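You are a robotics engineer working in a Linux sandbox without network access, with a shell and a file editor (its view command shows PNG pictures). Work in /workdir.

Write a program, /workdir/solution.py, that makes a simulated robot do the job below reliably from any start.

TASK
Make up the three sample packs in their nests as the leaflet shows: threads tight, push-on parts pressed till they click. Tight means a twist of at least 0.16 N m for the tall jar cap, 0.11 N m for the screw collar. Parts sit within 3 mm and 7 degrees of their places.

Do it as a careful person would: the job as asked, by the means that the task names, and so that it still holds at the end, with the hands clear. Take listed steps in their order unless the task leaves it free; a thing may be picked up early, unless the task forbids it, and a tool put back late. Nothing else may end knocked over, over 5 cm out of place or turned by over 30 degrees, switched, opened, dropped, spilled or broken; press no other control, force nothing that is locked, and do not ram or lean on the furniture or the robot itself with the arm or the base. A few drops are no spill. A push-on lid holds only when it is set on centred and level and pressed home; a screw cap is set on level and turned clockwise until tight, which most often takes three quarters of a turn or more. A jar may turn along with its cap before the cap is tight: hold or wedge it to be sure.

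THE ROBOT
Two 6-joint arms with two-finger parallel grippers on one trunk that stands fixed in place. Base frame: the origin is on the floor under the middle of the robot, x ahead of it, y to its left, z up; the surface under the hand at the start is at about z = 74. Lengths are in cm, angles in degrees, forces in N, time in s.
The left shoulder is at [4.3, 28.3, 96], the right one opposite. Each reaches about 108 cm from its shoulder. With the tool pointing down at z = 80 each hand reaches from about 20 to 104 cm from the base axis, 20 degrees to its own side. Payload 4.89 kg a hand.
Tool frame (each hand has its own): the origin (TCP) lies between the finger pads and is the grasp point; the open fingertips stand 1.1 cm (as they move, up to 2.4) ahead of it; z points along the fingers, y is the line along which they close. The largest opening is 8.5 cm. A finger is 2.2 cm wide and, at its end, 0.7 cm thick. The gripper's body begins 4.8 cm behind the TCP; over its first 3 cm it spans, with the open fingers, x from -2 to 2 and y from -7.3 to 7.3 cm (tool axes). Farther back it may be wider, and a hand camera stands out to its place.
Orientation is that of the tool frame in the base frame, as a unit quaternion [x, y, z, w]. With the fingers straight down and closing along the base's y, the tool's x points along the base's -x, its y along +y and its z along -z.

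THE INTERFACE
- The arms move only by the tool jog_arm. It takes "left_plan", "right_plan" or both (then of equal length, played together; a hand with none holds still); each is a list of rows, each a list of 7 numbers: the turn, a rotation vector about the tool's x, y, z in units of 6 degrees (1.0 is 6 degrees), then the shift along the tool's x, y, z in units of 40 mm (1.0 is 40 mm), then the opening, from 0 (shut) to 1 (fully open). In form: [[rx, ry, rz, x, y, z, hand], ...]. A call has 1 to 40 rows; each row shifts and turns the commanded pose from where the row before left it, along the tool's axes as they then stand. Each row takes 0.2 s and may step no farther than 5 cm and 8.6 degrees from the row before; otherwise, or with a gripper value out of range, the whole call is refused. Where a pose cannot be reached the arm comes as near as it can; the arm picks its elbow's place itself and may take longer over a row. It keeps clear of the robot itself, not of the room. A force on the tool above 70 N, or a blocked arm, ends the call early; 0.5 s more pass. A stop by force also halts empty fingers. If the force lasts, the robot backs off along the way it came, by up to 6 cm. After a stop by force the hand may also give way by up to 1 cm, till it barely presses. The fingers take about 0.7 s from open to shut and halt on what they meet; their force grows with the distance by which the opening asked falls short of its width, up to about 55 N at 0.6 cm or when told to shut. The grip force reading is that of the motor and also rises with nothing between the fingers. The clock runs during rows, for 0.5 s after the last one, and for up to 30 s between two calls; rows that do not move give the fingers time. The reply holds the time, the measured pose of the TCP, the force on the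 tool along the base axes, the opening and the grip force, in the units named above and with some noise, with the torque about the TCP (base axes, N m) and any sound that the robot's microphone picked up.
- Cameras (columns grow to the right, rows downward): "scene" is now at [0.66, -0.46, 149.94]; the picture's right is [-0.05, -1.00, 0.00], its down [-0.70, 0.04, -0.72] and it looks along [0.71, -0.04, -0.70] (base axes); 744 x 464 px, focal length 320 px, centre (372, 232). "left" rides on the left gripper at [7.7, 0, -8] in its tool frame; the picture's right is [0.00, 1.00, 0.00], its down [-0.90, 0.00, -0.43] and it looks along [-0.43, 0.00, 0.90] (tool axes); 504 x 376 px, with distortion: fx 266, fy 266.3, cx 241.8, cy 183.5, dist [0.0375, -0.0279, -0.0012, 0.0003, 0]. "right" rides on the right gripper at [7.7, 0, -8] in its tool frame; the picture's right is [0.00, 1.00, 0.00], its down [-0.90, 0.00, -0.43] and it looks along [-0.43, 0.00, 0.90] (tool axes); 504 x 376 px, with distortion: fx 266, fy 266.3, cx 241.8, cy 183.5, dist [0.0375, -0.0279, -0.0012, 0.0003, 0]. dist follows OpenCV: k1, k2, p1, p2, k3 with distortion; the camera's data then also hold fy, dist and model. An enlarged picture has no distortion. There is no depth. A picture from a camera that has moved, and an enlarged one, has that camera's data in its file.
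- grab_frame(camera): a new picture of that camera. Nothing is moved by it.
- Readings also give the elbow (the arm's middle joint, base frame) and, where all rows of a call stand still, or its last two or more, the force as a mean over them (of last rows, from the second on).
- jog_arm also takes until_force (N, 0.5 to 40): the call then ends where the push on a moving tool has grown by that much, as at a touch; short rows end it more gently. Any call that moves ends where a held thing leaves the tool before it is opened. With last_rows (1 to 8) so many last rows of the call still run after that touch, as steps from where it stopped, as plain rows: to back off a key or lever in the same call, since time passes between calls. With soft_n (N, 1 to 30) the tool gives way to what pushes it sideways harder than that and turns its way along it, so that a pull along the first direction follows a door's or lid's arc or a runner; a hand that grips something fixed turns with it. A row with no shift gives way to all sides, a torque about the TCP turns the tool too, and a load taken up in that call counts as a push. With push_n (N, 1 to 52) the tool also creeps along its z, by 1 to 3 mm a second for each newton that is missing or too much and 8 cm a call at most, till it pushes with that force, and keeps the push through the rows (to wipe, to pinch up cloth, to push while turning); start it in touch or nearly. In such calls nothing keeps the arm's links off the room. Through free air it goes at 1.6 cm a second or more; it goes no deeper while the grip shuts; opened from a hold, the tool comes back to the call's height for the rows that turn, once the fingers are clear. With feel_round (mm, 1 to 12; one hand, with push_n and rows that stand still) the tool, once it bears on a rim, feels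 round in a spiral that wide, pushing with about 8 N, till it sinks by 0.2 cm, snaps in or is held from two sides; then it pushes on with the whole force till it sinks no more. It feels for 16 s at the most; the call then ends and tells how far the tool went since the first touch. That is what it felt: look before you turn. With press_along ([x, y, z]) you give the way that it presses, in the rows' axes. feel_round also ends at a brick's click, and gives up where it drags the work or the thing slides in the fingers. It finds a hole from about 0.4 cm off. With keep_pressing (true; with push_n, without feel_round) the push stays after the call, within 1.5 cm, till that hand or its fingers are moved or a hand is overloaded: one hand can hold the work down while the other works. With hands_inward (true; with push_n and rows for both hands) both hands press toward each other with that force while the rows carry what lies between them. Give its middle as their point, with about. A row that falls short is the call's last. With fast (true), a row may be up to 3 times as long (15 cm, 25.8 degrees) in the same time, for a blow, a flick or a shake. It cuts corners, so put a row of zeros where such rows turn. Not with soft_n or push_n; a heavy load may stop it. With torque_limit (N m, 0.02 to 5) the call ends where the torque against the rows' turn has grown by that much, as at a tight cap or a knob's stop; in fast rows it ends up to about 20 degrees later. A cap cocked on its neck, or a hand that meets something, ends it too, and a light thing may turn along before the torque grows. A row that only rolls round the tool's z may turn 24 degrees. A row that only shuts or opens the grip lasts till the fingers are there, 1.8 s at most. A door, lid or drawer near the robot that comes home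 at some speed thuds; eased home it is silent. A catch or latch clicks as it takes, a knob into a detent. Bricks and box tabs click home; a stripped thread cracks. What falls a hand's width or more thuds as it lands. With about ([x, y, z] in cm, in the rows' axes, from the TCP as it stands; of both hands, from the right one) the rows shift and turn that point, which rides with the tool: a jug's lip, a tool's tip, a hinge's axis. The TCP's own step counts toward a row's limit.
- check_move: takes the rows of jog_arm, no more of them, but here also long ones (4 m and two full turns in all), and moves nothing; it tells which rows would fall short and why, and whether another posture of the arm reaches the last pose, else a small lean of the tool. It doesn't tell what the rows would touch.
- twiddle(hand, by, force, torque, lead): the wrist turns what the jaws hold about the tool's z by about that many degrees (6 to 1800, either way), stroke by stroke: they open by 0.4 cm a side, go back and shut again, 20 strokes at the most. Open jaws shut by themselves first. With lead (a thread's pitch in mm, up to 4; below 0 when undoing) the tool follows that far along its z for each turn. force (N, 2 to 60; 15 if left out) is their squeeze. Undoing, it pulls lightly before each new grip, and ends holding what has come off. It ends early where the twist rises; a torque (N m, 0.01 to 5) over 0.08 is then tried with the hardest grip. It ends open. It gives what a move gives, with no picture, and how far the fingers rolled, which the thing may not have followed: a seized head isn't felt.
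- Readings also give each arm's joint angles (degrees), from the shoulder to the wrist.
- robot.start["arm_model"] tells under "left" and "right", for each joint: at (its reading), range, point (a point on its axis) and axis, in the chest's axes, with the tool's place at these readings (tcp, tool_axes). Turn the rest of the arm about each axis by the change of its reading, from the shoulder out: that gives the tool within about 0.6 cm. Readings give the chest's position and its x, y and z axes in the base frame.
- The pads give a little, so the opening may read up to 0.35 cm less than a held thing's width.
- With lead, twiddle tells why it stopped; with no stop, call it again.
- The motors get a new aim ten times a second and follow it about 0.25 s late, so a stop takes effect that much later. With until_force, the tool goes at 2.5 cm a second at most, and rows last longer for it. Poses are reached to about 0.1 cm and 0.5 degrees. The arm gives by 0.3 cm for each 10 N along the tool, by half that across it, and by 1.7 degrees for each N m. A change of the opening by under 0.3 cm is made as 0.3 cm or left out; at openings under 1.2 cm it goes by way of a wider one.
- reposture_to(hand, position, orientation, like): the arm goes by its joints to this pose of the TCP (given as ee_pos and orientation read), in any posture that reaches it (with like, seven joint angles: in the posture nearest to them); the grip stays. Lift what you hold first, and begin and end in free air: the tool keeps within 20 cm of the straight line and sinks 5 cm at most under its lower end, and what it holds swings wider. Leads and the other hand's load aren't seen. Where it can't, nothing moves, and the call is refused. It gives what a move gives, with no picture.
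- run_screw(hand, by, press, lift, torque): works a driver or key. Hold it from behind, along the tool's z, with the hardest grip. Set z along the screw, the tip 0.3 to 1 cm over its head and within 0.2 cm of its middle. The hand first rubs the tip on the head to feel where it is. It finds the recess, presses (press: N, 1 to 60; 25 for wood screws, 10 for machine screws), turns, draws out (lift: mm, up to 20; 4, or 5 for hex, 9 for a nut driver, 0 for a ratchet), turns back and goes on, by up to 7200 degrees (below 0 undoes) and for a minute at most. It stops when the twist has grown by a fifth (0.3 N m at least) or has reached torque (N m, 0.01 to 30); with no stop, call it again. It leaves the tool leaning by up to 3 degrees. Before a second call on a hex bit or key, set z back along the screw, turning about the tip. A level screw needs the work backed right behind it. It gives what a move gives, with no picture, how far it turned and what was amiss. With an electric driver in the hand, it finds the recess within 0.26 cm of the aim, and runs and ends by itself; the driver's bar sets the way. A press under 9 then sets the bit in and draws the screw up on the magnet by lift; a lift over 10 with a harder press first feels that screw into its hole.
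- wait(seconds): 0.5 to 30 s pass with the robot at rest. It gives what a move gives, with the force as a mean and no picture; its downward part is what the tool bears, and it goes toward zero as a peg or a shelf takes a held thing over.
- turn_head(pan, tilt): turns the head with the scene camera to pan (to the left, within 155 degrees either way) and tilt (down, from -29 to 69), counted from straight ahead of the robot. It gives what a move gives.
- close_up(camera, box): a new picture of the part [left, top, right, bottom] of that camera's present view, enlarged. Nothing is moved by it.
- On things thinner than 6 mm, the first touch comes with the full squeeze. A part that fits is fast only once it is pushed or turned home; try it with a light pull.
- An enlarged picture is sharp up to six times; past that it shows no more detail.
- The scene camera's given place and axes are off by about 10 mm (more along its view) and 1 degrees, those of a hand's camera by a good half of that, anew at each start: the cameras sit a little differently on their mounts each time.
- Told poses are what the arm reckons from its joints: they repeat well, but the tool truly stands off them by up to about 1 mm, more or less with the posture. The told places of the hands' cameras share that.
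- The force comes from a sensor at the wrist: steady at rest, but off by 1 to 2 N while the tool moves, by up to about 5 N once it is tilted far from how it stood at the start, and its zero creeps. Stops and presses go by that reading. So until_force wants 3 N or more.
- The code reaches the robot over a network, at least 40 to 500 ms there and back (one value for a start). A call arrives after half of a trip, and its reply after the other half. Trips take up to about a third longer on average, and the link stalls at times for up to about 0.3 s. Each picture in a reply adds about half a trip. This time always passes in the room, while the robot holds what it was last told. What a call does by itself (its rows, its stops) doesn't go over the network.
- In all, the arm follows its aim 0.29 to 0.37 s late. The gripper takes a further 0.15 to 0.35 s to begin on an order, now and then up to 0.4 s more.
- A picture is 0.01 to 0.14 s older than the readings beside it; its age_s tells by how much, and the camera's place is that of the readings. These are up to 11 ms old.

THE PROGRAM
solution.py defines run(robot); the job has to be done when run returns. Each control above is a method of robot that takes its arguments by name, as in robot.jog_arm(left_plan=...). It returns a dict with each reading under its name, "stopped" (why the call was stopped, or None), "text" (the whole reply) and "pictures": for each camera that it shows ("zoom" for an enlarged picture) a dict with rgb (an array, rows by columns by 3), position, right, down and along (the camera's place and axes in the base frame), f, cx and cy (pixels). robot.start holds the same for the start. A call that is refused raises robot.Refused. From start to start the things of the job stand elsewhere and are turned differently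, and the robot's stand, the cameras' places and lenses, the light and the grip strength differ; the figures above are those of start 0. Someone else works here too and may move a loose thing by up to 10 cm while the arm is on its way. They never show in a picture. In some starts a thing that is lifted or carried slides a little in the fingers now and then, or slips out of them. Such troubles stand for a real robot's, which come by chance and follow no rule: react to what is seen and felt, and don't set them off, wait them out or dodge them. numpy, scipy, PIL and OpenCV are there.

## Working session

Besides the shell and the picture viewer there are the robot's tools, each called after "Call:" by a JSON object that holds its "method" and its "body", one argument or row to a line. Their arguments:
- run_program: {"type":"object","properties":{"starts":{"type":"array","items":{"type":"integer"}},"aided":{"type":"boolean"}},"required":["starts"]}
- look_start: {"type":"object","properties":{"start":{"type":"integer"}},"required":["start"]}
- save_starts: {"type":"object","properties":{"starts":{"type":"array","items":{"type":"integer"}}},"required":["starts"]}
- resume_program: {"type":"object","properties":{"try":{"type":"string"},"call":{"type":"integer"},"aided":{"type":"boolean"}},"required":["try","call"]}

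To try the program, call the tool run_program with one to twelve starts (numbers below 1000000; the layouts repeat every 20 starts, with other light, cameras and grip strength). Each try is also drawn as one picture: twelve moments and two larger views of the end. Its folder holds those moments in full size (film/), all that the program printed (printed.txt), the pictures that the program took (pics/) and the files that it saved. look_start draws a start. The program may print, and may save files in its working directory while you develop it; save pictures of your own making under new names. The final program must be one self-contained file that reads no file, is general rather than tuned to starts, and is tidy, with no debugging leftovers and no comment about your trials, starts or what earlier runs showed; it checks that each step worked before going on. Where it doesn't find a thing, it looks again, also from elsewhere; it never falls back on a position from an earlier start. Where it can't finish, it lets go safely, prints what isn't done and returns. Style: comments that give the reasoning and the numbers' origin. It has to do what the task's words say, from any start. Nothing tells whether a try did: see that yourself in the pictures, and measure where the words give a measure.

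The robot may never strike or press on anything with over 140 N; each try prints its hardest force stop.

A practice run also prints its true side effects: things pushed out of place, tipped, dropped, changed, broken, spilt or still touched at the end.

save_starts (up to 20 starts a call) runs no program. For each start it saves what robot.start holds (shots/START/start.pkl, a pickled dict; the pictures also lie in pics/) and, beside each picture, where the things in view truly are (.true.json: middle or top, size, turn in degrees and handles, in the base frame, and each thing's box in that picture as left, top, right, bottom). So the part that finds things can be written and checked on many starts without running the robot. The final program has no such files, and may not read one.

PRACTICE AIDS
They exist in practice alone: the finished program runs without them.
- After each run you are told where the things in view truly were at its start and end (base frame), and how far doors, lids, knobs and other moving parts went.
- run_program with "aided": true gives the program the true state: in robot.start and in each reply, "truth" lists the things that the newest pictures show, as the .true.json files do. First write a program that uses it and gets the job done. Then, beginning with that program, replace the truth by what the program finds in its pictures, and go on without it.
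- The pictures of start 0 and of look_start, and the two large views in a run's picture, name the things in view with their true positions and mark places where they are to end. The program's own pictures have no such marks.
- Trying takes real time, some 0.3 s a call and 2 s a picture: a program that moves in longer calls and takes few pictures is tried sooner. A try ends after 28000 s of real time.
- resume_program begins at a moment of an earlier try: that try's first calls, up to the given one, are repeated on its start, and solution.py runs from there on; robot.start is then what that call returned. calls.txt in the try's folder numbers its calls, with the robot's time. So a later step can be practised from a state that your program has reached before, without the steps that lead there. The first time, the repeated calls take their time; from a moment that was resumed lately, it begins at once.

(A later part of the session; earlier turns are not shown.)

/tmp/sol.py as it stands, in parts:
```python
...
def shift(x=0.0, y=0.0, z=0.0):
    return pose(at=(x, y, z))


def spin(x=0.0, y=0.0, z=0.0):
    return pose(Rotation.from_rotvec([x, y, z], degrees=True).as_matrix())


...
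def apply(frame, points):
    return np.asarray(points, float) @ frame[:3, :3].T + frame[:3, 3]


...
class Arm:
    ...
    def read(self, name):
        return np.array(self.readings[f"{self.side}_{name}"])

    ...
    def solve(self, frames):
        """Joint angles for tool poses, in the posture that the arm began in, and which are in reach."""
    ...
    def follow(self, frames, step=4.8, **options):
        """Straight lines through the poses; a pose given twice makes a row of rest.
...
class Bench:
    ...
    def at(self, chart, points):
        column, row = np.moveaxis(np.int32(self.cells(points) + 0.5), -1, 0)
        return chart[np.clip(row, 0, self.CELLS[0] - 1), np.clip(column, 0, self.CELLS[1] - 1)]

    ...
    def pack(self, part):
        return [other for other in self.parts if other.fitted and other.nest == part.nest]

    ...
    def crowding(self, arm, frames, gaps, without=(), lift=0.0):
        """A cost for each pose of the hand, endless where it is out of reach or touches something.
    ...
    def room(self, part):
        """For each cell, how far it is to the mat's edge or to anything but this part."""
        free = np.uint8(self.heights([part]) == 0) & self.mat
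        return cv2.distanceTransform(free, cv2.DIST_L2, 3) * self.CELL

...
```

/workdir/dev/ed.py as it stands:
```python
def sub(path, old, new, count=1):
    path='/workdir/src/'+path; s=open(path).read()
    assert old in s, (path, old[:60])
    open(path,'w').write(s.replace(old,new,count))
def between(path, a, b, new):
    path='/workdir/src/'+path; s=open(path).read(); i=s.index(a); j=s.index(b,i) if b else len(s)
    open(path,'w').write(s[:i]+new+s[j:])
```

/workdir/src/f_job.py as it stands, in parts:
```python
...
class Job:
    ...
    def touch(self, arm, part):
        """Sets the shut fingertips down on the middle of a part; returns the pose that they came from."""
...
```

```bash
cd /workdir; cat src/e_bench.py
```

```text
# ---------------------------------------------------------------------------
# The bench: where things are, and where the hands may go
# ---------------------------------------------------------------------------


class Bench:
    # Maps cover x from 0 to 140 and y from -90 to 90, with x down the rows.
    CELL, CORNER, CELLS = 0.25, np.array([0.0, -90.0]), (560, 720)

    def __init__(self):
        self.parts = leaflet_parts()
        self.fixture = Thing("fixture", Fixture(), PALE, ("sky", "black"))
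        self.leaflet = Thing("leaflet", Board(), ("paper",), ("white",))
        self.stand = Thing("dip tube stand", FULL_STAND, PALE, ("sky",))
        self.dip_pump = next(part for part in self.parts if part.shape is DIP_PUMP)
        self.held = None
        self.mat = np.zeros(self.CELLS, np.uint8)
        self.ground = np.zeros(self.CELLS, np.float32)

    def cells(self, points):
        return (points[..., 1::-1] - self.CORNER[::-1]) / self.CELL

    def at(self, chart, points):
        column, row = np.moveaxis(np.int32(self.cells(points) + 0.5), -1, 0)
        return chart[np.clip(row, 0, self.CELLS[0] - 1), np.clip(column, 0, self.CELLS[1] - 1)]

    def seat(self, part):
        """The part's pose once it is fitted."""
        return self.fixture.frame @ shift(y=part.nest * Fixture.PITCH, z=Fixture.FLOOR + part.seat)

    def pack(self, part):
        return [other for other in self.parts if other.fitted and other.nest == part.nest]

    def hung(self, thing):
        return thing is self.dip_pump and self.stand.shape is FULL_STAND

    def placed(self):
        """Everything whose place on the bench is known."""
        things = [self.fixture, self.leaflet, self.stand, *self.parts]
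        return [thing for thing in things if thing.frame is not None and thing is not self.held]

    def over_fixture(self, spot):
        return (abs(apply(inverse(self.fixture.frame), spot)[:2]) < (4.6, 14.5)).all()

    def on_fixture(self, thing):
        """Whether a part was let go at its place, or has been seen there."""
        return bool(thing in self.parts and thing.frame is not None and self.off_seat(thing)[0] < 1.5
                    and tilt(thing.frame) < COCKED and thing.frame[2, 3] > TABLE + 0.7)

    def off_seat(self, part):
        """How far the part's middle is beside and above its place, its tilt, and its turn if that matters."""
        error = inverse(self.seat(part)) @ part.frame
        x, y, z = apply(error, part.shape.middle) - part.shape.middle
        return np.hypot(x, y), z, tilt(error), abs(yaw(error)) if part.label or part.period else 0

    def caught(self, part):
        """Whether a part is down on its seat, where it only has to be turned or pressed."""
        beside, above, slant, _ = self.off_seat(part)
        stays = part.clicks or part.twist or part.shape is BARREL
        return bool(stays) and beside < 0.4 and abs(above) < part.short + 0.35 and slant < 8

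    def sits(self, part):
        """The task allows 3 mm and 7 degrees; the limits here leave room for the camera's error.

        A part that is down at its height is centred by its seat, so the sideways limit is only coarse.
        """
        beside, above, slant, turn = self.off_seat(part)
        fast = part.home or not (part.clicks or part.twist)
        return fast and beside < 0.45 and abs(above) < 0.27 and slant < 4.5 and turn < 4

    def read_layout(self, view):
        """Finds the fixture, the leaflet and the free mat in a view of the whole bench."""
        for thing in (self.fixture, self.leaflet):
            found = view.candidates(thing, [shift(z=TABLE) @ spin(z=a) for a in range(-40, 41, 2)])
            frame, score = max(found, key=lambda entry: entry[1], default=(None, 0))
            thing.frame = frame if score > 0.45 else None
        if self.fixture.frame is None:
            raise Trouble("the fixture is not in sight")
        rows, columns = np.indices(self.CELLS)
        pixels = view.project(np.dstack([rows * self.CELL, columns * self.CELL + self.CORNER[1], 0 * rows + TABLE]))
        mat = np.uint8(view.pick(view.showing(("mat",)), pixels))
        count, patches, stats, _ = cv2.connectedComponentsWithStats(mat)
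        paint(self.mat, np.argwhere(patches == 1 + stats[1:, cv2.CC_STAT_AREA].argmax())[:, ::-1], 1)
        # What hides the mat's rear part over more than a part's width is a bin (7.5 cm high),
        # unless it is the leaflet.
        other = self.mat & ~mat & (rows * self.CELL > self.fixture.frame[0, 3])
        for thing in (self.fixture, self.leaflet):
            if thing.frame is not None:
                other &= ~view.pick(view.outline(thing.shape.slices(thing.frame), 2.0), pixels)
        bins = cv2.morphologyEx(np.uint8(other), cv2.MORPH_OPEN, np.ones((20, 36), np.uint8))
        self.ground = np.float32(grow(bins, 1 / self.CELL)) * (TABLE + 8)
        # A partition rises 40 cm behind the mat's middle, and the room's wall 74 cm to its left. An
        # error in the camera's height moves the mat's edges by up to 4 cm, but its middle by only 1.5 cm.
        x, y = (np.nonzero(self.mat.any(axis))[0][[0, -1]].mean() for axis in (1, 0))
        self.ground[int(x + (40 - 1.5) / self.CELL):] = self.ground[:, int(y + (74 - 1.5) / self.CELL):] = 200

    def loose(self):
        return [thing for thing in (self.stand, *self.parts)
                if not (thing is self.held or self.hung(thing) or self.on_fixture(thing))]

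    def mask(self, view, wanted):
        """Blinds a view to the packs, and to fixture and leaflet where pale: pale parts look the same."""
        for thing in self.placed():
            if thing not in self.loose() and not self.hung(thing) and thing is not wanted:
                pale = view.showing(PALE) if thing in (self.fixture, self.leaflet) else 1
                view.blind |= view.outline(thing.shape.slices(thing.frame), 0.6) & pale
        return view

    def observe(self, views, wanted=None):
        """Updates the places of the loose things on the mat; returns those that were seen."""
        found = []
        for view in views:
            self.mask(view, wanted)
            for thing in self.loose():
                for frame, score in view.candidates(thing, thing.rests()):
                    found.append((score + self.likelihood(thing, frame, view, thing is wanted), thing, frame, view))
        seen = []
        for score, thing, frame, view in sorted(found, key=lambda entry: -entry[0]):
            # A label or the pod's cream looks like a small white part; the better match has it.
            beyond = view.eye + 1.5 * (apply(frame, [thing.shape.middle]) - view.eye)
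            taken = any(other.shape.hides(other.frame, beyond, view.eye)[0] for other in seen)
            if score > 0.42 and thing not in seen and not taken:
                thing.frame = frame
                seen.append(thing)
        if self.hung(self.dip_pump) and self.stand in seen:
            self.dip_pump.frame = self.stand.frame @ HUNG
            seen.append(self.dip_pump)
        return seen

    def neighbours(self, part):
        return [thing for thing in self.placed() if thing not in (part, self.leaflet)
                and apart(thing.frame, part.frame) < thing.shape.size + 10]

    @staticmethod
    def triangulate(views, part, frame):
        """Shifts a pose to where the rays through the part's best silhouettes meet."""
        middle = apply(frame, part.shape.middle)
        rays = [apply(view.match(part, frame, 2.5)[0], part.shape.middle) - view.eye for view in views]
        across = [np.eye(3) - np.outer(ray, ray) / (ray @ ray) for ray in rays]
        pull = sum(plane @ (view.eye - middle) for plane, view in zip(across, views))
        return shift(*np.linalg.solve(sum(across) + 0.003 * np.eye(3), pull)) @ frame

    def observe_fallen(self, views, part):
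        """Fits the likeliest ways that a part may lie to close views, and keeps the best; False if none fits."""
        middle, behind, tried, fits = apply(part.frame, part.shape.middle), self.neighbours(part), [], []
        if self.over_fixture(middle):
            # On a rim or a block it may have come to rest at any tilt.
            turns = [np.eye(3), *Rotation.random(500 if part.period else 150, random_state=0).as_matrix()]
            frames = [self.triangulate(views, part, pose(turn, middle) @ shift(*-part.shape.middle)) for turn in turns]
        else:
            frames = [views[0].match(part, shift(*middle[:2]) @ rest, 2)[0] for rest in part.rests()]
        for frame in sorted(frames, key=lambda frame: -sum(view.match(part, frame, 0.3)[1] for view in views)):
            axes = [0, 2] if part.period == 360 else [2]
            if len(tried) == 10 or any((frame * other)[:3, axes].sum(0).min() > 0.95 for other in tried):
                continue
            tried.append(frame)
            for doubt in (1, 0.3):
                spread = doubt * np.array([0.3, 0.3, 0.3, 7, 7, 7])
                frame = measure(views, part.shape, frame, spread, behind=behind, tries=2000)[0]
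            # Each edge that shows counts for a pose, each that is missing against it: an open end has more.
            edges = [view.edges_of(part.shape, frame, behind, faint=True) for view in views]
            fits.append((sum((view.support(*e) - 0.45).sum() for view, e in zip(views, edges) if len(e[0])), frame))
        evidence, frame = max(fits, key=lambda entry: entry[0])
        if evidence < 10 * len(views) or views[0].match(part, frame, 0)[1] < 0.5:
            return False
        part.frame = frame
        if tilt(frame) < 8 and abs(frame[2, 3] - TABLE) < 0.3:
            x, y, _ = apply(frame, part.shape.middle)
            part.frame, part.upset = shift(x, y, TABLE) @ spin(z=yaw(frame)), False
        return True

    def likelihood(self, thing, frame, view, wanted):
        """What to add to a match's score for where it puts the thing."""
        spot = apply(frame, thing.shape.middle)
        if not self.at(self.mat, spot) or self.at(self.ground, spot):
            return -1
        if self.leaflet.frame is not None:
            # The leaflet's own drawings show the same parts.
            board = view.outline(self.leaflet.shape.slices(self.leaflet.frame), 0)
            if view.pick(board, view.project([*spot[:2], TABLE])):
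                return -1
        if thing.frame is None:
            return 0
        way = np.linalg.norm((spot - apply(thing.frame, thing.shape.middle))[:2])
        if way < 2.5 and not thing.upset:
            return 0.1
        # Someone may have moved it by 10 cm; what fell may have rolled anywhere.
        return -1 if way > 13 and not thing.upset else 0 if wanted else -0.3

    def heights(self, without=()):
        """The height of whatever stands on each cell of the bench."""
        chart = np.zeros(self.CELLS, np.float32)
        pieces = [piece for thing in self.placed() if thing not in without
                  for piece in thing.shape.slices(thing.frame)]
        for piece in sorted(pieces, key=lambda piece: piece[:, 2].max()):
            paint(chart, self.cells(piece), float(piece[:, 2].max()))
        return np.maximum(chart, self.ground)

    def climb(self, chart, points, room):
        """How far each set of points has to rise to pass 1.2 cm over all that lies within `room` cm."""
        below = np.maximum(self.at(grow(chart, room / self.CELL), points), TABLE)
        return np.maximum((below + 1.2 - points[..., 2]).max(1), 0)

    def crowding(self, arm, frames, gaps, without=(), lift=0.0):
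        """A cost for each pose of the hand, endless where it is out of reach or touches something.

        With `lift`, the hand also has to reach that far above the pose, and as far as the way there needs.
        Returns the costs and the joint angles.
        """
        frames = np.array(frames)
        joints, reached = arm.solve(frames)
        hands = np.array([hand_points(gap) for gap in np.atleast_1d(gaps)])
        points, chart = arm.outside(frames, joints, hands), self.heights(without)
        # The other hand is parked opposite; with their cameras two hands take up 25 cm.
        reached &= np.linalg.norm(frames[:, :2, 3] - arm.parking[:2, 3] * [1, -1], axis=1) > 25
        if lift:
            lifts = np.maximum(self.climb(self.heights(), points, 3.0), lift) + 0.5
            reached &= arm.solve([shift(z=z) @ frame for z, frame in zip(lifts, frames)])[1]
        costs = np.where(reached & (points[..., 2].min(1) > TABLE + 0.15), 0, np.inf)
        for room, cost in ((1.5, 1), (0.9, 3), (0.4, np.inf)):
            near = self.at(grow(chart, room / self.CELL), points) + room / 2 > points[..., 2]
            costs[near.any(1)] += cost
        return costs, joints

    def route(self, arm, goal, points):
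        """Poses from where the hand is to `goal`: up, across and down, no higher than it has to be.

        If the straight way leads over the leaflet, one that bows towards the robot is taken.
        """
        start, end = arm.frame, arm.solve([goal])[0][0]
        chart, routes = self.heights(), []
        for bow in (0, 8, 16, 24):
            # Steps of 1.5 cm or 2.7 degrees; every third pose makes one row.
            count = 3 * int(max((apart(start, goal) + 2 * bow) / 4.5, abs(end - arm.joints)[3:].max() / 8.1) + 1)
            share = np.linspace(0, 1, count + 1)[:, None]
            frames = arm.forward(arm.joints + share * (end - arm.joints))[0]
            frames[:, :3, 3] = start[:3, 3] + share * (goal - start)[:3, 3] - 4 * share * (1 - share) * [bow, 0, 0]
            frames[0], frames[-1] = start, goal
            z = frames[:, 2, 3] + self.climb(chart, arm.outside(frames, arm.solve(frames)[0], points), 2.0)
            z = (z - 1.0 * abs(np.arange(count + 1)[:, None] - np.arange(count + 1))).max(1)
            frames[:, 2, 3] = np.minimum(np.maximum.accumulate(z), np.maximum.accumulate(z[::-1])[::-1])
            if arm.solve(frames[1:])[1].all():
                hump = max(z.max() - max(start[2, 3], goal[2, 3], TABLE + 18), 0)
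                routes.append((3 * hump + bow, frames))
                if hump < 1:
                    break
        if not routes:
            raise Trouble(f"no clear way for the {arm.side} arm")
        frames = min(routes, key=lambda entry: entry[0])[1]
        # The arm lags its aim; a row of rest keeps it from cutting the corners.
        return [frames[0]] * 2 + list(frames[::3]) + [frames[-1], goal]

    def room(self, part):
        """For each cell, how far it is to the mat's edge or to anything but this part."""
        free = np.uint8(self.heights([part]) == 0) & self.mat
        return cv2.distanceTransform(free, cv2.DIST_L2, 3) * self.CELL

    def free_spots(self, part, arms, count):
        """Places on the mat along a part's way that these arms reach with ease and where a hand has room."""
        spots = np.array([(x, y, TABLE) for x in range(36, 90, 3) for y in range(-60, 61, 3)], float)
        costs = 8 * np.maximum(10 - self.at(self.room(part), spots), 0)
        for end in (part.frame, self.seat(part)):
            costs += np.linalg.norm((spots - end[:3, 3])[:, :2], axis=1) / 2
        for arm in arms:
            costs += 4 * np.maximum(abs(np.linalg.norm((spots - arm.hinges[0])[:, :2], axis=1) - 62) - 12, 0)
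        chosen = []
        for _ in range(count):
            chosen.append(spots[costs.argmin()])
            costs[np.linalg.norm(spots - chosen[-1], axis=1) < 8] = np.inf
        return chosen
```

```bash
cd /workdir; sed -n 1,330p src/f_job.py
```

```text
# ---------------------------------------------------------------------------
# The job
# ---------------------------------------------------------------------------


@dataclass
class Plan:
    """How a part is taken, and where it goes: to its seat if `final`, else to a better spot on the mat."""

    arm: Arm
    grip: np.ndarray
    width: float
    opening: float
    goal: np.ndarray
    final: bool


class Job:
    def __init__(self, robot):
        self.robot, self.readings, self.bench = robot, dict(robot.start), Bench()
        self.arms = [Arm(robot, self.readings, side) for side in ("left", "right")]
        self.active = None
        self.scene_error = np.eye(4)

    # ----- moving about

    def travel(self, arm, goal, opening=None):
        """Takes the hand to a pose, clear of all that is known; the other arm makes room first."""
        if self.active not in (None, arm):
            self.park()
        self.active = arm
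        opening = arm.opening if opening is None else opening
        points = [hand_points(float(arm.read("finger_gap"))), hand_points(opening)]
        if arm.load:
            points[1] = apply(arm.hold, arm.load.shape.points[::3])
        route = self.bench.route(arm, goal, np.vstack(points))
        if opening != arm.opening and arm.miss(route[0]) > 1.5:
            # The fingers keep still until they are up among nothing.
            arm.move(route[:1], step=2.5)
        arm.opening = opening
        arm.move(route)

    def park(self):
        if self.active:
            self.travel(self.active, self.active.parking, OPEN)
            self.active = None

    def aim(self, arm, target, turns, angle, distances):
        """Brings the hand's camera to look at a point, `angle` off the vertical.

        `turns` are the sides to look from (0 is the robot's); turns and distances come best first.
        """
        frames, costs = [], []
        chart = self.bench.heights([thing for thing in self.bench.placed() if apart(thing.frame, shift(*target)) < 3])
        for (i, turn), (j, distance), lean in product(enumerate(turns), enumerate(distances), (0, 10, 20)):
            # Leaning the fingers away from the robot gains reach.
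            frame = spin(y=-lean) @ spin(z=turn) @ DOWN
            ray = apply(spin(z=turn) @ spin(y=-angle), (0, 0, -1))
            camera, sight = frame @ arm.mount, target - np.arange(4, distance)[:, None] * ray
            if camera[:3, 2] @ ray > np.cos(np.radians(27)) and (self.bench.at(chart, sight) < sight[:, 2]).all():
                frames.append(shift(*target - distance * ray - camera[:3, 3]) @ frame)
                costs.append(2 * i + j + lean / 8)
        if not frames:
            return False
        costs = costs + 10 * self.bench.crowding(arm, frames, OPEN, lift=1.0)[0]
        if costs.min() >= 30:
            return False
        self.travel(arm, frames[costs.argmin()], OPEN)
        return True

    def arms_for(self, spot):
        """Both arms, first the one whose shoulder is nearer."""
        return sorted(self.arms, key=lambda arm: np.linalg.norm((spot - arm.hinges[0])[:2]))

    # ----- finding things

    def scene_views(self):
        """The whole bench from the head, and six enlargements that overlap by more than a part."""
        lens = self.robot.grab_frame(camera="scene")["pictures"]["scene"]
        pictures = [lens]
        for x, y in product((50, 86), (42, 0, -42)):
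            corners = np.array(list(product((x - 21, x + 21), (y - 25, y + 25), (TABLE, TABLE + 8))))
            pictures.append(enlarge(self.robot, "scene", lens, camera_frame(lens), corners))
        return pictures

    def read_scene(self, pictures, layout=False):
        views = [View(picture, self.scene_error @ camera_frame(picture)) for picture in pictures]
        if layout:
            self.bench.read_layout(views[0])
        return self.bench.observe(views[1:])

    def survey(self):
        """Finds everything from the head, then puts all three cameras right on the fixture."""
        for arm in self.arms:
            arm.move([shift(z=(arm.parking - arm.frame)[2, 3]) @ arm.frame, arm.parking])
        for pan, head_tilt in ((0, 48), (10, 42), (-10, 54)):
            self.readings.update(self.robot.turn_head(pan=pan, tilt=head_tilt))
            pictures = self.scene_views()
            try:
                self.read_scene(pictures, layout=True)
                break
            except Trouble as trouble:
                print(f"looking again: {trouble}")
        else:
            raise Trouble("the fixture was not found")
        from_head = self.bench.fixture.frame
        for arm in self.arms[::-1]:
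            self.calibrate(arm)
        # The head camera's error of a degree shifts the whole bench by some 2 cm.
        fixture = self.bench.fixture.frame
        self.scene_error = shift(*(fixture - from_head)[:2, 3])
        for thing in self.bench.placed():
            thing.frame = None
        self.read_scene(pictures, layout=True)
        self.bench.fixture.frame = fixture

    def calibrate(self, arm):
        """Finds how the camera truly sits on the hand, and the fixture's pose, from views all round it."""
        fixture, views, poses = self.bench.fixture, [], []
        points, tangents = fixture.shape.lines
        # Nine unknowns: the camera's shift and turn on its mount, the fixture's x, y and yaw.
        values, spread = np.zeros(9), np.array([0.6] * 6 + [3.0] * 3)

        def placed(values):
            return fixture.frame @ shift(*values[6:8]) @ spin(z=values[8])

        def camera(view):
            return lambda values: inverse(placed(values)) @ view.frame @ nudge(values[:6])

        def misses(values):
            pixels = [view.project(points, camera(view)(values)) - view.project(apply(frame, points))
                      for view, frame in zip(views, poses)]
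            return np.r_[np.ravel(pixels), 10 * values / spread]

        for turn, distance in ((0, 30), (-40, 26), (-80, 22), (0, 20), (40, 26), (80, 22)):
            middle = apply(placed(values), (0, 0, Fixture.TOP))
            if not self.aim(arm, middle, [turn, 0.8 * turn], 25, [distance, distance + 3]):
                continue
            view = arm.look(middle, 12)
            # Each view starts from where those before it put the fixture; the first, from its silhouette.
            frame = view.frame @ inverse(camera(view)(values))
            if not views:
                for changes in ([shift(z=z / 2) for z in range(-5, 6)], [spin(z=a) for a in range(-4, 5)]):
                    frame = max((view.match(fixture, frame @ c, 5) for c in changes), key=lambda entry: entry[1])[0]
            for doubt in (0.2, 0.5, 1.0):
                found = measure([view], fixture.shape, frame, doubt * np.array([1, 1, 1, 0.7, 0.7, 1.5]), tries=4000)[0]
                found, share = measure([view], fixture.shape, found, [0.1, 0.1, 0.2, 0.7, 0.7, 0.5])
                # A true fit bears out over 0.8 of the edges, a false one up to 0.65.
                if share > 0.72:
                    views.append(view)
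                    poses.append(found)
                    values = least_squares(misses, values).x
                    break
        if len(views) < 3:
            raise Trouble(f"the {arm.side} camera does not make out the fixture")
        seen = [view.sees(apply(frame, points)) for view, frame in zip(views, poses)]
        sights = [(view, points[s], tangents[s], camera(view)) for view, s in zip(views, seen)]
        values, share = fit_edges(sights, values, spread, [4, 3, 2, 2])
        if share < 0.5:
            raise Trouble(f"the views of the {arm.side} camera do not agree")
        arm.mount, fixture.frame = arm.mount @ nudge(values[:6]), placed(values)

    def look_round(self, spot, part):
        """Looks down on the mat round a spot, wide enough for a part moved by 10 cm."""
        arm = self.arms_for(spot)[0]
        if not any(self.aim(arm, spot, [0, 30, -30, 60, -60], angle, [26, 30, 22]) for angle in (20, 40, 55)):
            return False
        view = arm.look(spot, 16)
        sought = self.bench.stand if self.bench.hung(part) else part
        if part not in self.bench.observe([view], sought):
            return False
        if part.upset and sought is part:
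            return self.study(arm, part)
        part.frame, share = self.remeasure(view, part, part.frame, 0.2, 8)
        # An empty stand's own edges bear out up to 0.7 of the pump's.
        return share > (0.55 if sought is part else 0.77)

    def study(self, arm, part):
        """Settles how a fallen part lies, from close views down on it and onto both its ends."""
        views, middle = [], apply(part.frame, part.shape.middle)
        along = wrap(yaw(part.frame) + 90, 180) if 45 < tilt(part.frame) < 135 else 70
        for turn, angle in ((0, 5), (along, 40), (wrap(along + 180), 40)):
            if self.aim(arm, middle, turn + np.array([0, 20, -20, 40, -40, 60, -60]), angle, [20, 23, 26]):
                view = arm.look(middle, part.shape.size + 2)
                views.append(view if self.bench.over_fixture(middle) else self.bench.mask(view, part))
                if len(views) == 1:
                    part.frame = views[0].match(part, part.frame, 4)[0]
                    middle = apply(part.frame, part.shape.middle)
        return bool(views) and self.bench.observe_fallen(views, part)

    def look_at_seat(self, part):
        """Measures a part that was let go on or over its pack; False if it is not there."""
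        seat = self.bench.seat(part)
        nearer, turned = self.arms_for(seat[:3, 3])[0], spin(z=yaw(inverse(seat) @ part.frame))
        # The barrel's wall dims the piston too much; that is looked at down the bore.
        angle, distances = (0, [20, 22, 24]) if part.shape is PISTON else (38, [17, 19, 22, 25])
        for arm, turns in ((self.active or nearer, [0, 15, -15]), (nearer, [50, -50, 30, -30])):
            if not self.aim(arm, apply(seat, part.shape.middle), yaw(seat) + np.array(turns), angle, distances):
                continue
            frames = [seat @ turned @ shift(z=height) for height in (0, part.short, part.entry)]
            view = arm.look([apply(frame, part.shape.points) for frame in frames], 0.7)
            # The wider search is for a cocked part. Chance edges bear out up to 0.67 of a pose off the seat.
            for way, start in product((0.1, 0.4), frames):
                frame, share = self.remeasure(view, part, start, way, 20 * way)
                needed = 0.6 if way == 0.1 and start is frames[0] else 0.75
                if share > needed and (not part.upset or view.shows(part, frame)):
                    front = view.label(part) if part.label else 0
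                    part.frame, part.front_known = frame @ spin(z=front or 0), front is not None
                    return True
        return False

    def remeasure(self, view, part, frame, way, turn):
        """A part's pose from its edges, given about how far off and turned `frame` may be."""
        bench, lying = self.bench, tilt(frame) > 10
        spread = [way, way, 0.07, 0, 0, turn if part.period or lying else 0]
        behind = [bench.stand] if bench.hung(part) else []
        if bench.on_fixture(part):
            spread[2:5], behind = way * np.array([1.5, 15, 15]), [bench.fixture, *bench.pack(part)]
        elif lying:
            spread[2:5], behind = (0.1, 3, 3), bench.neighbours(part)
        return measure([view], part.shape, frame, spread, behind=behind)

    def confirm(self, arm, part):
        """Measures the part once more from where the hand is; returns the view if it shows the part."""
        view = arm.look(apply(part.frame, part.shape.points), 1.0)
        frame, share = self.remeasure(view, part, part.frame, 0.15, 3)
        if share < 0.5:
            return None
        part.frame = frame
        return view

    def find(self, part):
        """Looks where the part was, then over the whole bench from the head, at its pack, and patch by patch."""
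        def look_there():
            return part.frame is not None and self.look_round(apply(part.frame, part.shape.middle), part)

        def forget():
            part.frame, part.upset = None, True
            if bench.hung(part):
                bench.stand.frame = None

        bench, part.front_known = self.bench, False
        if bench.on_fixture(part):
            if self.look_at_seat(part):
                return
            part.upset = True
        if part.upset and part.frame is not None:
            below = shift(*apply(part.frame, part.shape.middle)[:2], TABLE)
            if part is bench.dip_pump and bench.stand.frame is not None and apart(below, bench.stand.frame) < 3:
                # It may have dropped back into its stand.
                bench.stand.shape, part.frame = FULL_STAND, bench.stand.frame @ HUNG
                if look_there():
                    part.upset = False
                    return
                bench.stand.shape = STAND
            part.frame = below
        if look_there():
            return
        forget()
        self.park()
        self.read_scene(self.scene_views())
        if look_there():
            return
        part.frame = bench.seat(part) @ shift(z=part.entry)
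        if not bench.hung(part) and self.study(self.arms_for(part.frame[:3, 3])[0], part):
            return
        for y, x in product((12, 38, -12, -38), (45, 66, 87)):
            forget()
            if self.look_round(np.array([x, y, TABLE]), part):
                return
        forget()
        raise Trouble(f"the {part.name} is nowhere to be seen")

    def find_front(self, arm, part):
        """Looks at a container from side after side until its label shows, and turns its frame to it."""
        def look_from(side):
            target = apply(part.frame, (0, 0, np.mean(part.label[:2])))
            turns = yaw(part.frame) + side + np.array([0, 15, -15, 30, -30])
            view = self.aim(arm, target, turns, 38, [17, 19, 22, 25]) and self.confirm(arm, part)
            if view:
                return view.label(part)
            unseen.append(side)
            return None

        part.frame, unseen = part.frame @ spin(z=-90 * round(yaw(part.frame) / 90)), []
        for side in (0, 90, -90, 180):
            front = look_from(side)
            if front is not None:
                # Seen at a slant, a label that bends round a part gives its place only to 4 degrees.
                closer = look_from(front) if abs(wrap(front - side)) > 50 and not part.period else None
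                front = front if closer is None else closer
                break
        else:
            # It is taken to be on a side that the arm could not get round to; the nest will show.
            front = unseen[-1] if unseen else 0
        part.frame, part.front_known = part.frame @ spin(z=front), True

    # ----- taking and setting down

    def plan(self, part):
        """Prefers a grip that also seats the part; else finds a stop on the mat that brings it nearer to that."""
        bench, arms = self.bench, self.arms_for(part.frame[:3, 3])
        middle = apply(part.frame, part.shape.middle)
        under = bench.at(grow(bench.heights([part]), 1 / bench.CELL), middle)
        part.floor = np.clip(under, TABLE, middle[2])
        seats = [bench.seat(part) @ spin(z=turn) for turn in range(0, 1 if part.label or part.period else 360, 15)]
        stops = [(part.righting_grips, range(0, 360, 30)), (part.shifting_grips, (-30, 0, 30))]
        # Righting takes a hand that leans low, so a part that lies in a tight place is first taken out of it.
        if 45 < tilt(part.frame) < 135 and bench.at(bench.room(part), middle) < 7:
            stops.reverse()
        for find_grips, turns in [(part.seating_grips, ()), *stops]:
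            grips = find_grips()
            for arm in arms if grips else ():
                spots = bench.free_spots(part, [arm, self.arms_for(seats[0][:3, 3])[0]], 2)
                places = [shift(*spot) @ spin(z=turn) for spot in spots for turn in turns] or seats
                plan = self.best_plan(part, arm, grips, places, final=not turns)
                if plan:
                    return plan
        return None

    def best_plan(self, part, arm, grips, places, final):
        def slant(frames):
            return np.array([180 - tilt(frame) for frame in frames])

        # What bears the part is no obstacle: the grip is chosen to clear that.
        bench, pack = self.bench, self.bench.pack(part)
        support = [bench.stand] if bench.hung(part) else pack if apart(part.frame, bench.seat(part)) < 2 else []
        picks, widths = np.array([part.frame @ grip.tool for grip in grips]), np.array([grip.width for grip in grips])
```

```bash
cd /workdir; sed -n 331,648p src/f_job.py
```

```text
        # 0.8 cm of play on each side, or half that where the part stands close to others.
        for play in (1.6, 0.8):
            openings = np.minimum(widths + play, OPEN)
            costs, joints = bench.crowding(arm, picks, openings, [part, *support], lift=4.0)
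            costs += (slant(picks) / 25 + 8 * abs(picks[:, 2, 1]) + [grip.cost for grip in grips]
                      + abs(joints - arm.joints)[:, 5] / 300)
            pairs = [(i, place @ grips[i].lie) for i in np.argsort(costs)[:30] if costs[i] < np.inf for place in places]
            if not pairs:
                continue
            chosen = [i for i, _ in pairs]
            puts = [shift(z=part.short * final) @ goal @ grips[i].tool for i, goal in pairs]
            lift = part.entry - part.short + 2 if final else 4.0
            totals, ends = bench.crowding(arm, puts, np.minimum(widths[chosen] + 1, OPEN), [part, *pack * final], lift)
            totals += costs[chosen] + slant(puts) / 25 + abs(ends - joints[chosen])[:, 5] / 200
            # The camera sees most from the robot's side, and the arm has most room there.
            totals += abs(ends[:, 5]) / 300
            if totals.min() < np.inf:
                i, goal = pairs[totals.argmin()]
                return Plan(arm, grips[i].tool, widths[i], openings[i], goal, final)
        return None

    def take(self, arm, part, plan):
        """Measures the part once more from just above, then lowers the fingers round it and shuts them."""
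        def over(height):
            return shift(z=height) @ part.frame @ plan.grip

        top = apply(part.frame, part.shape.points)[:, 2].max()
        clear = top + 1.0 - apply(over(0), hand_points(plan.opening))[:, 2].min()
        self.travel(arm, over(clear), plan.opening)
        if not self.confirm(arm, part):
            raise Trouble(f"the {part.name} is not where it was")
        arm.move([over(clear - 0.5)], step=1.0)
        if arm.follow([over(0)], step=0.45, until_force=8) and arm.miss(over(0)) > 0.3:
            part.upset = True
            raise Trouble(f"the fingers met something beside the {part.name}")
        arm.trim(over(0))
        # Shutting pushes the part to the middle between the pads.
        hold = inverse(arm.frame) @ part.frame
        hold[1, 3] -= (hold @ plan.grip)[1, 3]
        arm.jaws(0)
        # The pads give: the opening reads up to 0.35 cm under the width.
        if not -0.45 < arm.read("finger_gap") - plan.width < 0.25:
            part.upset = True
            raise Trouble(f"the fingers did not shut on the {part.name}")
        arm.load, arm.hold, arm.width, self.bench.held = part, hold, arm.read("finger_gap"), part
        if self.bench.hung(part):
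            self.bench.stand.shape = STAND

    def check_hold(self, arm, view):
        """Measures the part in the fingers; it may have slid along them or swung between them."""
        part, tool = arm.load, arm.frame
        turn = 1.0 if part.period else 0
        slid, share = measure([view], part.shape, tool @ arm.hold, [0.06, 0.03, 0.25, 0, 0.3, turn], tool)
        swung, better = measure([view], part.shape, tool @ arm.hold, [0.2, 0.03, 0.4, 0, 7, turn], tool)
        # A small part shows its tilt only to some 2 degrees, so a swing has to fit clearly better.
        if better > share + 0.15:
            slid, share = swung, better
        # A true fit bears out some 0.7 of the edges or more, a false one under 0.5.
        if share > 0.55:
            arm.hold = inverse(tool) @ slid
        return share > 0.55

    def release(self, arm):
        """Opens just enough to come free, and draws the fingers up past the part's top."""
        part = arm.load
        part.frame, arm.load, self.bench.held = arm.frame @ arm.hold, None, None
        gap = float(arm.read("finger_gap"))
        heights = apply(part.frame, part.shape.points)[:, 2] - apply(arm.frame, hand_points(gap))[:, 2].min()
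        across = abs(apply(arm.hold, part.shape.points)[heights > 0.4, 1])
        arm.jaws(max(2 * across.max(initial=0) + 0.7, gap + 1.0))
        arm.move([shift(z=max(heights.max(), 0) + 1.0) @ arm.frame], step=1.5)

    def set_down(self, arm, goal):
        part = arm.load
        self.travel(arm, shift(z=2) @ goal @ inverse(arm.hold))
        self.check_hold(arm, arm.look(apply(arm.frame @ arm.hold, part.shape.points), 1.0))
        arm.move([shift(z=1.2) @ goal @ inverse(arm.hold)], step=1.0)
        self.lower(arm)
        part.upset = tilt(goal) > 5

    def lower(self, arm):
        """Lowers the load, or else the fingertips, until they touch, and lets go."""
        way = apply(arm.frame, hand_points(arm.width))[:, 2].min() - TABLE
        arm.follow([shift(z=-way) @ arm.frame], step=0.25, until_force=4)
        self.release(arm)

    # ----- fitting

    def line_up(self, arm, goal):
        """Measures the held part and its seat in one picture, so that the arm's own errors cancel."""
        part, bench = arm.load, self.bench
        mouth = apply(goal, (0, 0, part.entry))
        rim = mouth + 2.5 * np.array([(1, 1, 0), (1, -1, 0), (-1, 1, 0), (-1, -1, 0), (0, 0, -1.2)])
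        view = arm.look(np.vstack([apply(arm.frame @ arm.hold, part.shape.points), rim]), 0.7)
        if not self.check_hold(arm, view):
            raise Trouble(f"the {part.name} has shifted too far in the fingers")
        part.frame = arm.frame @ arm.hold
        below = Group([bench.fixture] if part.label else bench.pack(part), mouth)
        moved, share = measure([view], below, np.eye(4), [0.08, 0.08, 0.03, 0, 0, 0], behind=[part])
        if share < 0.4:
            raise Trouble(f"the seat for the {part.name} is not as it should be")
        return shift(*(bench.seat(part) - goal)[:3, 3] + moved[:3, 3] * [1, 1, 0]) @ goal

    def insert(self, arm, goal):
        """Lowers the part until it meets resistance; True if that is where it should be."""
        part = arm.load

        def tool(height):
            return shift(z=height) @ goal @ inverse(arm.hold)

        def left():
            return (arm.frame @ arm.hold)[2, 3] - goal[2, 3] - part.short

        arm.move([tool(part.entry + 0.5)], step=1.0)
        arm.trim(tool(part.entry + 0.5))
        # A chamfer that guides the part adds some newtons of drag, so a stop is tried again harder.
        for force in (5, 12):
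            arm.follow([tool(part.short - 0.35)], step=0.25, until_force=force)
            if left() < 0.33 or arm.clicked:
                return True
        arm.rest(3, push_n=10, feel_round=3)
        arm.follow([shift(z=-max(left(), 0) - 0.3) @ arm.frame], step=0.25, until_force=8)
        return left() < 0.33

    def press(self, arm):
        """Pushes, harder each time, until the part clicks; push fits take up to 45 N. Returns the last force."""
        felt = 0.0
        for force in (20, 35, 50):
            if not arm.clicked:
                arm.rest(8, push_n=force)
                felt = arm.read("force")[2]
        # The push leaves the arm's aim 0.5 mm deeper for each newton; most of that is taken back.
        arm.jog([[0, 0, 0, 0, 0, -0.042 * felt / 4]])
        return felt

    def touch(self, arm, part):
        """Sets the shut fingertips down on the middle of a part; returns the pose that they came from."""
        x, y, _ = apply(part.frame, part.shape.middle)
        top = shift(x, y, apply(part.frame, part.shape.points)[:, 2].max() + 0.8 + tip(0))
        frames = [top @ spin(z=turn) @ DOWN for turn in (0, 30, -30, 60, -60, 90, -90)]
        costs = self.bench.crowding(arm, frames, 0, [part, *self.bench.pack(part)])[0]
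        if costs.min() == np.inf:
            raise Trouble(f"the hand cannot get at the {part.name}")
        above = frames[costs.argmin()]
        self.travel(arm, above, 0)
        arm.trim(above)
        arm.follow([shift(z=-1.6) @ above], step=0.25, until_force=4)
        return above

    def press_top(self, arm, part):
        """Presses a part home with the fingertips, where it slid in the grip or was let go early."""
        arm.clicked = False
        above = self.touch(arm, part)
        # What bears the whole 50 N without a sound had gone home before.
        part.home = self.press(arm) > 45 or arm.clicked
        arm.move([above], step=1.0)

    def drag(self, arm, part):
        """Draws a part that no grip can take 4 cm into the open; the pads hold better than the mat."""
        outline, room = apply(part.frame, part.shape.points), np.minimum(self.bench.room(part), 4)
        way = max((apply(spin(z=turn), (4, 0, 0)) for turn in range(0, 360, 15)),
                  key=lambda way: self.bench.at(room, np.vstack([outline + way / 2, outline + way])).mean())
        above, part.upset = self.touch(arm, part), True
        arm.follow([shift(*way) @ arm.frame], step=0.3, push_n=3)
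        part.frame = shift(*way) @ part.frame
        arm.move([shift(*way) @ above], step=0.5)

    def roll_range(self, arm, lowest):
        """How far the hand can roll back and ahead from a pose over a pack, in degrees clockwise."""
        part, rolls = arm.load, np.arange(-340, 341, 10)
        frames = [lowest @ spin(z=roll) for roll in rolls]
        costs = self.bench.crowding(arm, frames, part.width + 1.0, self.bench.pack(part))[0]
        last = arm.joints[5] - arm.axes[5, 2] * rolls
        blocked = (costs == np.inf) | (last < arm.limits[5, 0]) | (last > arm.limits[5, 1])
        return (max(rolls[blocked & (rolls < 0)], default=-350) + 10,
                min(rolls[blocked & (rolls > 0)], default=350) - 10)

    def screw(self, arm, goal):
        """Turns the held cap clockwise, stroke by stroke, until the wrist feels it tight.

        Each stroke begins with a new, upright grip. The pocket keeps the square container from turning along.
        """
        part, grip = arm.load, arm.load.grip(0)
        lowest = shift(*(arm.frame @ arm.hold)[:2, 3], goal[2, 3]) @ spin(z=yaw(arm.frame @ DOWN)) @ grip
        back, ahead = self.roll_range(arm, lowest)
        roll, turned, drags = 0, 0, []
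        # The threads take some two turns; one that takes four has not caught.
        while turned < 1440 and ahead - back > 20:
            arm.load = None
            arm.jaws(part.width + 1.0)
            # A running thread drags with 0.03 N m over what the sensor reads with the fingers open.
            drags.append(arm.read("wrist_torque")[2] + 0.03)
            count = int((roll - back) / 23) + 1
            arm.jog([[0, 0, (back - roll) / count / 6, 0, 0, 0]] * count + [[0] * 6])
            arm.trim(shift(z=part.short / 2) @ lowest @ spin(z=back))
            arm.jaws(0)
            arm.load, arm.hold, roll, step = part, inverse(grip), back, 3
            while roll + step <= ahead:
                arm.jog([[0, 0, step / 6, 0, 0, 0], [0] * 6], push_n=5)
                roll, turned, twist = roll + step, turned + step, arm.read("wrist_torque")[2]
                rise = twist - np.median(drags)
                # With the drag, this is half as much again as the task asks, and short of the thread's end.
                if rise > 1.3 * part.twist:
                    return True
                # The twist rises over the last 30 degrees, so steps of 20 feel it before the hard stop.
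                step = 20 if rise < 0.035 else 3
                drags += [twist] * (step == 20)
        return False

    def assemble(self, arm, goal):
        """Brings the held part to its seat, fits it and lets go."""
        part, arm.clicked = arm.load, False
        if not self.bench.caught(part):
            part.home = False
            if self.bench.on_fixture(part) and not part.label:
                # A cocked part can wedge on its pack and lift it along, so it is set straight first.
                straight = shift(z=self.bench.off_seat(part)[1]) @ goal @ inverse(arm.hold)
                arm.follow([straight], step=0.5, until_force=10)
            for _ in range(3):
                self.travel(arm, shift(z=part.entry + 1.3) @ goal @ inverse(arm.hold))
                goal = self.line_up(arm, goal)
                if self.insert(arm, goal):
                    break
            else:
                raise Trouble(f"the {part.name} does not go onto its seat")
        elif part.period or part.label:
            arm.trim(arm.frame @ spin(z=yaw(inverse(goal) @ part.frame)))
        if part.twist:
            part.home = self.screw(arm, goal)
        elif part.clicks and not part.home:
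            self.press(arm)
            part.home = arm.clicked
        self.release(arm)

    def let_go(self):
        """After a mishap: sets down what is still held, and opens the fingers."""
        arm = self.active
        if arm is None:
            return
        part, gap = arm.load, float(arm.read("finger_gap"))
        if part and gap < 0.3:
            # It is looked for under the place where it left the fingers.
            part.frame, part.upset, arm.load, self.bench.held = arm.frame @ arm.hold, True, None, None
        elif part:
            if gap < arm.width - 0.4:
                # It was caught again by a thinner place, and may hang as low as from its very top.
                top = apply(arm.hold, part.shape.points)[:, 2].min()
                arm.hold, arm.width = shift(z=tip(gap) - top) @ arm.hold, gap
            lie = part.lying(pose((arm.frame @ arm.hold)[:3, :3]))
            try:
                self.set_down(arm, shift(*self.bench.free_spots(part, [arm], 1)[0]) @ lie)
            except Trouble:
                arm.width = 0.0
                self.lower(arm)
            part.upset = True
        elif arm.opening == 0 and gap > 0.3:
            arm.jaws(gap + 1.5)

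    def fit(self, part):
        """Looks at the part and does what is left to do for it, until a look shows it in its place."""
        bench, troubles = self.bench, []
        # An upturned part in a tight place takes five rounds; the same trouble four times over will not mend.
        for _ in range(16):
            try:
                self.let_go()
                self.find(part)
                arm = self.arms_for(part.frame[:3, 3])[0]
                if part.label and not part.front_known and tilt(part.frame) < 15:
                    self.find_front(arm, part)
                if bench.sits(part):
                    part.frame, part.fitted = bench.seat(part), True
                    return
                if part.clicks and bench.caught(part) and not part.home:
                    self.press_top(arm, part)
                    continue
                plan = self.plan(part)
                if plan is None:
                    self.drag(arm, part)
                    continue
                self.take(plan.arm, part, plan)
                (self.assemble if plan.final else self.set_down)(plan.arm, plan.goal)
            except Trouble as trouble:
                print(f"trying again: {trouble}")
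                troubles.append(str(trouble))
                if troubles.count(str(trouble)) == 4:
                    return

    def work(self):
        """Fits the parts in the leaflet's order; a pack that lacks a part gets none of its later ones."""
        self.survey()
        parts = self.bench.parts
        # What fails in the first round may succeed in the second, once the bench is emptier.
        for _, (i, part) in product(range(2), enumerate(parts)):
            if not part.fitted and all(other.fitted for other in parts[:i] if other.nest == part.nest):
                self.fit(part)

    def withdraw(self):
        """Lets go of whatever is held and takes the hands clear."""
        for _ in range(3):
            try:
                self.let_go()
                self.park()
                return
            except (Trouble, self.robot.Refused) as trouble:
                print(f"trying again: {trouble}")
                self.active.follow([shift(z=4) @ self.active.frame], step=1.0)


def run(robot):
    job = Job(robot)
    try:
        job.work()
    except (Trouble, robot.Refused) as trouble:
        print(f"stopped: {trouble}")
    finally:
        job.withdraw()
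        missing = [part.name for part in job.bench.parts if not part.fitted]
        print("not done: " + ", ".join(missing) if missing else "all three packs are made up")
```

```bash
cd /workdir; cat dev/ed.py; cat dev/drop.py; cat dev/wrap.py | head -80
```

```text
def sub(path, old, new, count=1):
    path='/workdir/src/'+path; s=open(path).read()
    assert old in s, (path, old[:60])
    open(path,'w').write(s.replace(old,new,count))
def between(path, a, b, new):
    path='/workdir/src/'+path; s=open(path).read(); i=s.index(a); j=s.index(b,i) if b else len(s)
    open(path,'w').write(s[:i]+new+s[j:])

# ---- dev: lets parts fall while they are carried or just over their seats
_DROP = dict(now=None, done=set(), rng=None, chance=1.0, only=None, hover=0.4, pending=False)
_travel0, _jog0, _init0, _insert0 = Job.travel, Arm.jog, Job.__init__, Job.insert


def _init(self, robot):
    _init0(self, robot)
    _DROP['rng'] = np.random.default_rng(int(abs(sum(robot.start['left_ee_pos']) * 1000 + robot.start['pictures']['scene']['f'] * 1000 + robot.start['pictures']['left']['f'] * 1000)))


def _travel(self, arm, goal, opening=None):
    if arm.load and arm.load.name not in _DROP['done']:
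        _DROP['done'].add(arm.load.name)
        if (arm.load.name in _DROP['only']) if _DROP['only'] else _DROP['rng'].random() < _DROP['chance']:
            if _DROP['rng'].random() < _DROP['hover']:
                _DROP['pending'] = True
            else:
                arm.move([shift(z=_DROP['rng'].uniform(1, 8)) @ arm.frame])
                _DROP['now'] = _DROP['rng'].uniform(0.15, 0.9)
    _travel0(self, arm, goal, opening)


def _insert(self, arm, goal):
    if _DROP['pending']:
        _DROP['pending'] = False
        if _DROP['rng'].random() < 0.5:
            arm.move([shift(z=arm.load.entry + 0.5) @ goal @ inverse(arm.hold)], step=1.0)
        _DROP['now'] = 0
    return _insert0(self, arm, goal)


def _jog(self, rows, **options):
    if _DROP['now'] is None:
        return _jog0(self, rows, **options)
    if _DROP['now'] == 0:
        rows = [[0] * 6] * 4
    k, _DROP['now'] = max(int(len(rows) * _DROP['now']), 3), None
    wide = min((float(self.read('finger_gap')) + 1.2) / OPEN, 1)
    plan = [[*map(float, row), wide if i >= k - 1 else 0.0] for i, row in enumerate(rows[:k + 1])]
    self.readings.update(self.robot.jog_arm(**{f"{self.side}_plan": plan}))
    print(f"DROP {self.load.name} at {self.frame[:3, 3]}")
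    self.readings.update(self.robot.jog_arm(**{f"{self.side}_plan": [[0, 0, 0, 0, 0, 0, wide]] * 2}))
    return _jog0(self, [[0] * 6])


Job.travel, Arm.jog, Job.__init__, Job.insert = _travel, _jog, _init, _insert


# ======================= development wrapper (not part of the final program) =======================
import pickle as _pickle, time as _time, traceback as _tb, functools as _ft
np.set_printoptions(precision=2, suppress=True, linewidth=200)
_plain_run = run
_LOG = []
_STATE = dict(truth={}, n=0, depth=0, job=None, t=0.0)
_NOTES = []
_print = print
_TRACE = open('trace.txt', 'w')


def print(*a, **k):
    text = ' '.join(map(str, a))
    if not text.startswith(('[', '  ')):
        _NOTES.append(f"{_STATE['n']}: " + text[-200:])
    _TRACE.write(text + '\n')
    _TRACE.flush()


def _say(*a):
    print(f"[{_STATE['n']:4d} {_STATE['t']:6.1f}]" + "  " * _STATE['depth'], *a, flush=True)


class _Proxy:
    def __init__(self, robot):
        self._r, self.Refused, self.start = robot, robot.Refused, robot.start
        self._note('start', {}, robot.start)

    def _note(self, name, kw, r):
        slim = dict(r)
        slim['pictures'] = {k: {a: b for a, b in p.items() if a != 'rgb'} for k, p in r.get('pictures', {}).items()}
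        _LOG.append((name, kw, slim))
        _STATE['t'] = r.get('time', _STATE['t'])
        for t in r.get('truth') or []:
            _STATE['truth'][t['name']] = t

    def __getattr__(self, name):
        def call(**kw):
            try:
                r = getattr(self._r, name)(**kw)
            except self.Refused as e:
                _STATE['n'] += 1
                _LOG.append((name, kw, str(e)))
                _say('REFUSED', name, e)
                raise
            _STATE['n'] += 1
            self._note(name, kw, r)
            if name == 'jog_arm':
                side = 'left' if 'left_plan' in kw else 'right'
                opt = {k: v for k, v in kw.items() if not k.endswith('_plan')}
                heard = [l for l in r['text'].split('\n') if 'heard' in l]
                if (opt and opt != {'push_n': 5}) or r['stopped'] or heard:
                    _say('jog', len(kw[side + '_plan']), opt, 'z', r[side + '_ee_pos'][2], 'F', r[side + '_force'], 'Tz', r[side + '_wrist_torque'][2],
                         'gap', r[side + '_finger_gap'], (r['stopped'] or '')[:70], heard or '')
            return r
        return call


def _err(part, frame=None):
    t = _STATE['truth'].get(part.name)
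    frame = part.frame if frame is None else frame
    if frame is None:
        return f"{part.name}: none"
    mid = apply(frame, (-0.85 * (part.shape is SPOUT), 0, part.shape.height / 2))
    s = f"{part.name} at {mid} yaw {yaw(frame):.0f} tilt {tilt(frame):.0f}"
    if t:
        s += f" ERR {mid - t['centre']} yaw {wrap(yaw(frame) - t['yaw'] - 90):.0f} truetilt {t['tilt']}"
    return s


def _trace(cls, name, before=None, after=None):
    inner = getattr(cls, name)

    @_ft.wraps(inner)
    def outer(*a, **k):
        if before:
            _say(name, before(*a, **k))
        _STATE['depth'] += 1
```

```bash
cd /workdir; cat > /tmp/e.py <<'EOF'
exec(open('/workdir/dev/ed.py').read())
sub('f_job.py', '''        costs = self.bench.crowding(arm, frames, 0, [part, *self.bench.pack(part)])[0]
        if costs.min() == np.inf:''', '''        costs = self.bench.crowding(arm, frames, 0, [part, *self.bench.pack(part)], lift=1.0)[0]
        if costs.min() == np.inf:''')
between('f_job.py', '''        outline, room = apply(part.frame, part.shape.points), np.minimum''', '''        arm.follow([shift(*way) @ arm.frame], step=0.3''', '''        outline, room = apply(part.frame, part.shape.points), np.minimum(self.bench.room(part), 4)
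        above, part.upset = self.touch(arm, part), True
        ways = [apply(spin(z=turn), (4, 0, 0)) for turn in range(0, 360, 15)]
        gains = [self.bench.at(room, np.vstack([outline + way / 2, outline + way])).mean() for way in ways]
        # The hand has to get up and away again from where it ends.
        way = ways[np.argmax(gains * arm.solve([shift(*way[:2], 6) @ above for way in ways])[1])]
''')
EOF
python3 /tmp/e.py; grep -n "def drag" -A 14 src/f_job.py; export OPENBLAS_NUM_THREADS=1; timeout 500 python3 dev/moved.py 0 2>&1 | tail -20
```

```text
488:    def drag(self, arm, part):
489-        """Draws a part that no grip can take 4 cm into the open; the pads hold better than the mat."""
490-        outline, room = apply(part.frame, part.shape.points), np.minimum(self.bench.room(part), 4)
491-        above, part.upset = self.touch(arm, part), True
492-        ways = [apply(spin(z=turn), (4, 0, 0)) for turn in range(0, 360, 15)]
493-        gains = [self.bench.at(room, np.vstack([outline + way / 2, outline + way])).mean() for way in ways]
494-        # The hand has to get up and away again from where it ends.
495-        way = ways[np.argmax(gains * arm.solve([shift(*way[:2], 6) @ above for way in ways])[1])]
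496-        arm.follow([shift(*way) @ arm.frame], step=0.3, push_n=3)
497-        part.frame = shift(*way) @ part.frame
498-        arm.move([shift(*way) @ above], step=0.5)
499-
500-    def roll_range(self, arm, lowest):
501-        """How far the hand can roll back and ahead from a pose over a pack, in degrees clockwise."""
502-        part, rolls = arm.load, np.arange(-340, 341, 10)
0 78.5 49 ["(square bottle 1 [100. -17.] ['via slant 15'])", "(square bottle 2 [102. -19.] ['via slant 25'])", "(square bottle 3 [ 98. -29.] ['via slant 5'])", "(sealing disc 1 [102.  34.] ['via slant 25'])", "(sealing disc 2 [107.  42.] ['via slant 25'])", "(sealing disc 3 [99. 49.] ['via slant 5'])"]
```

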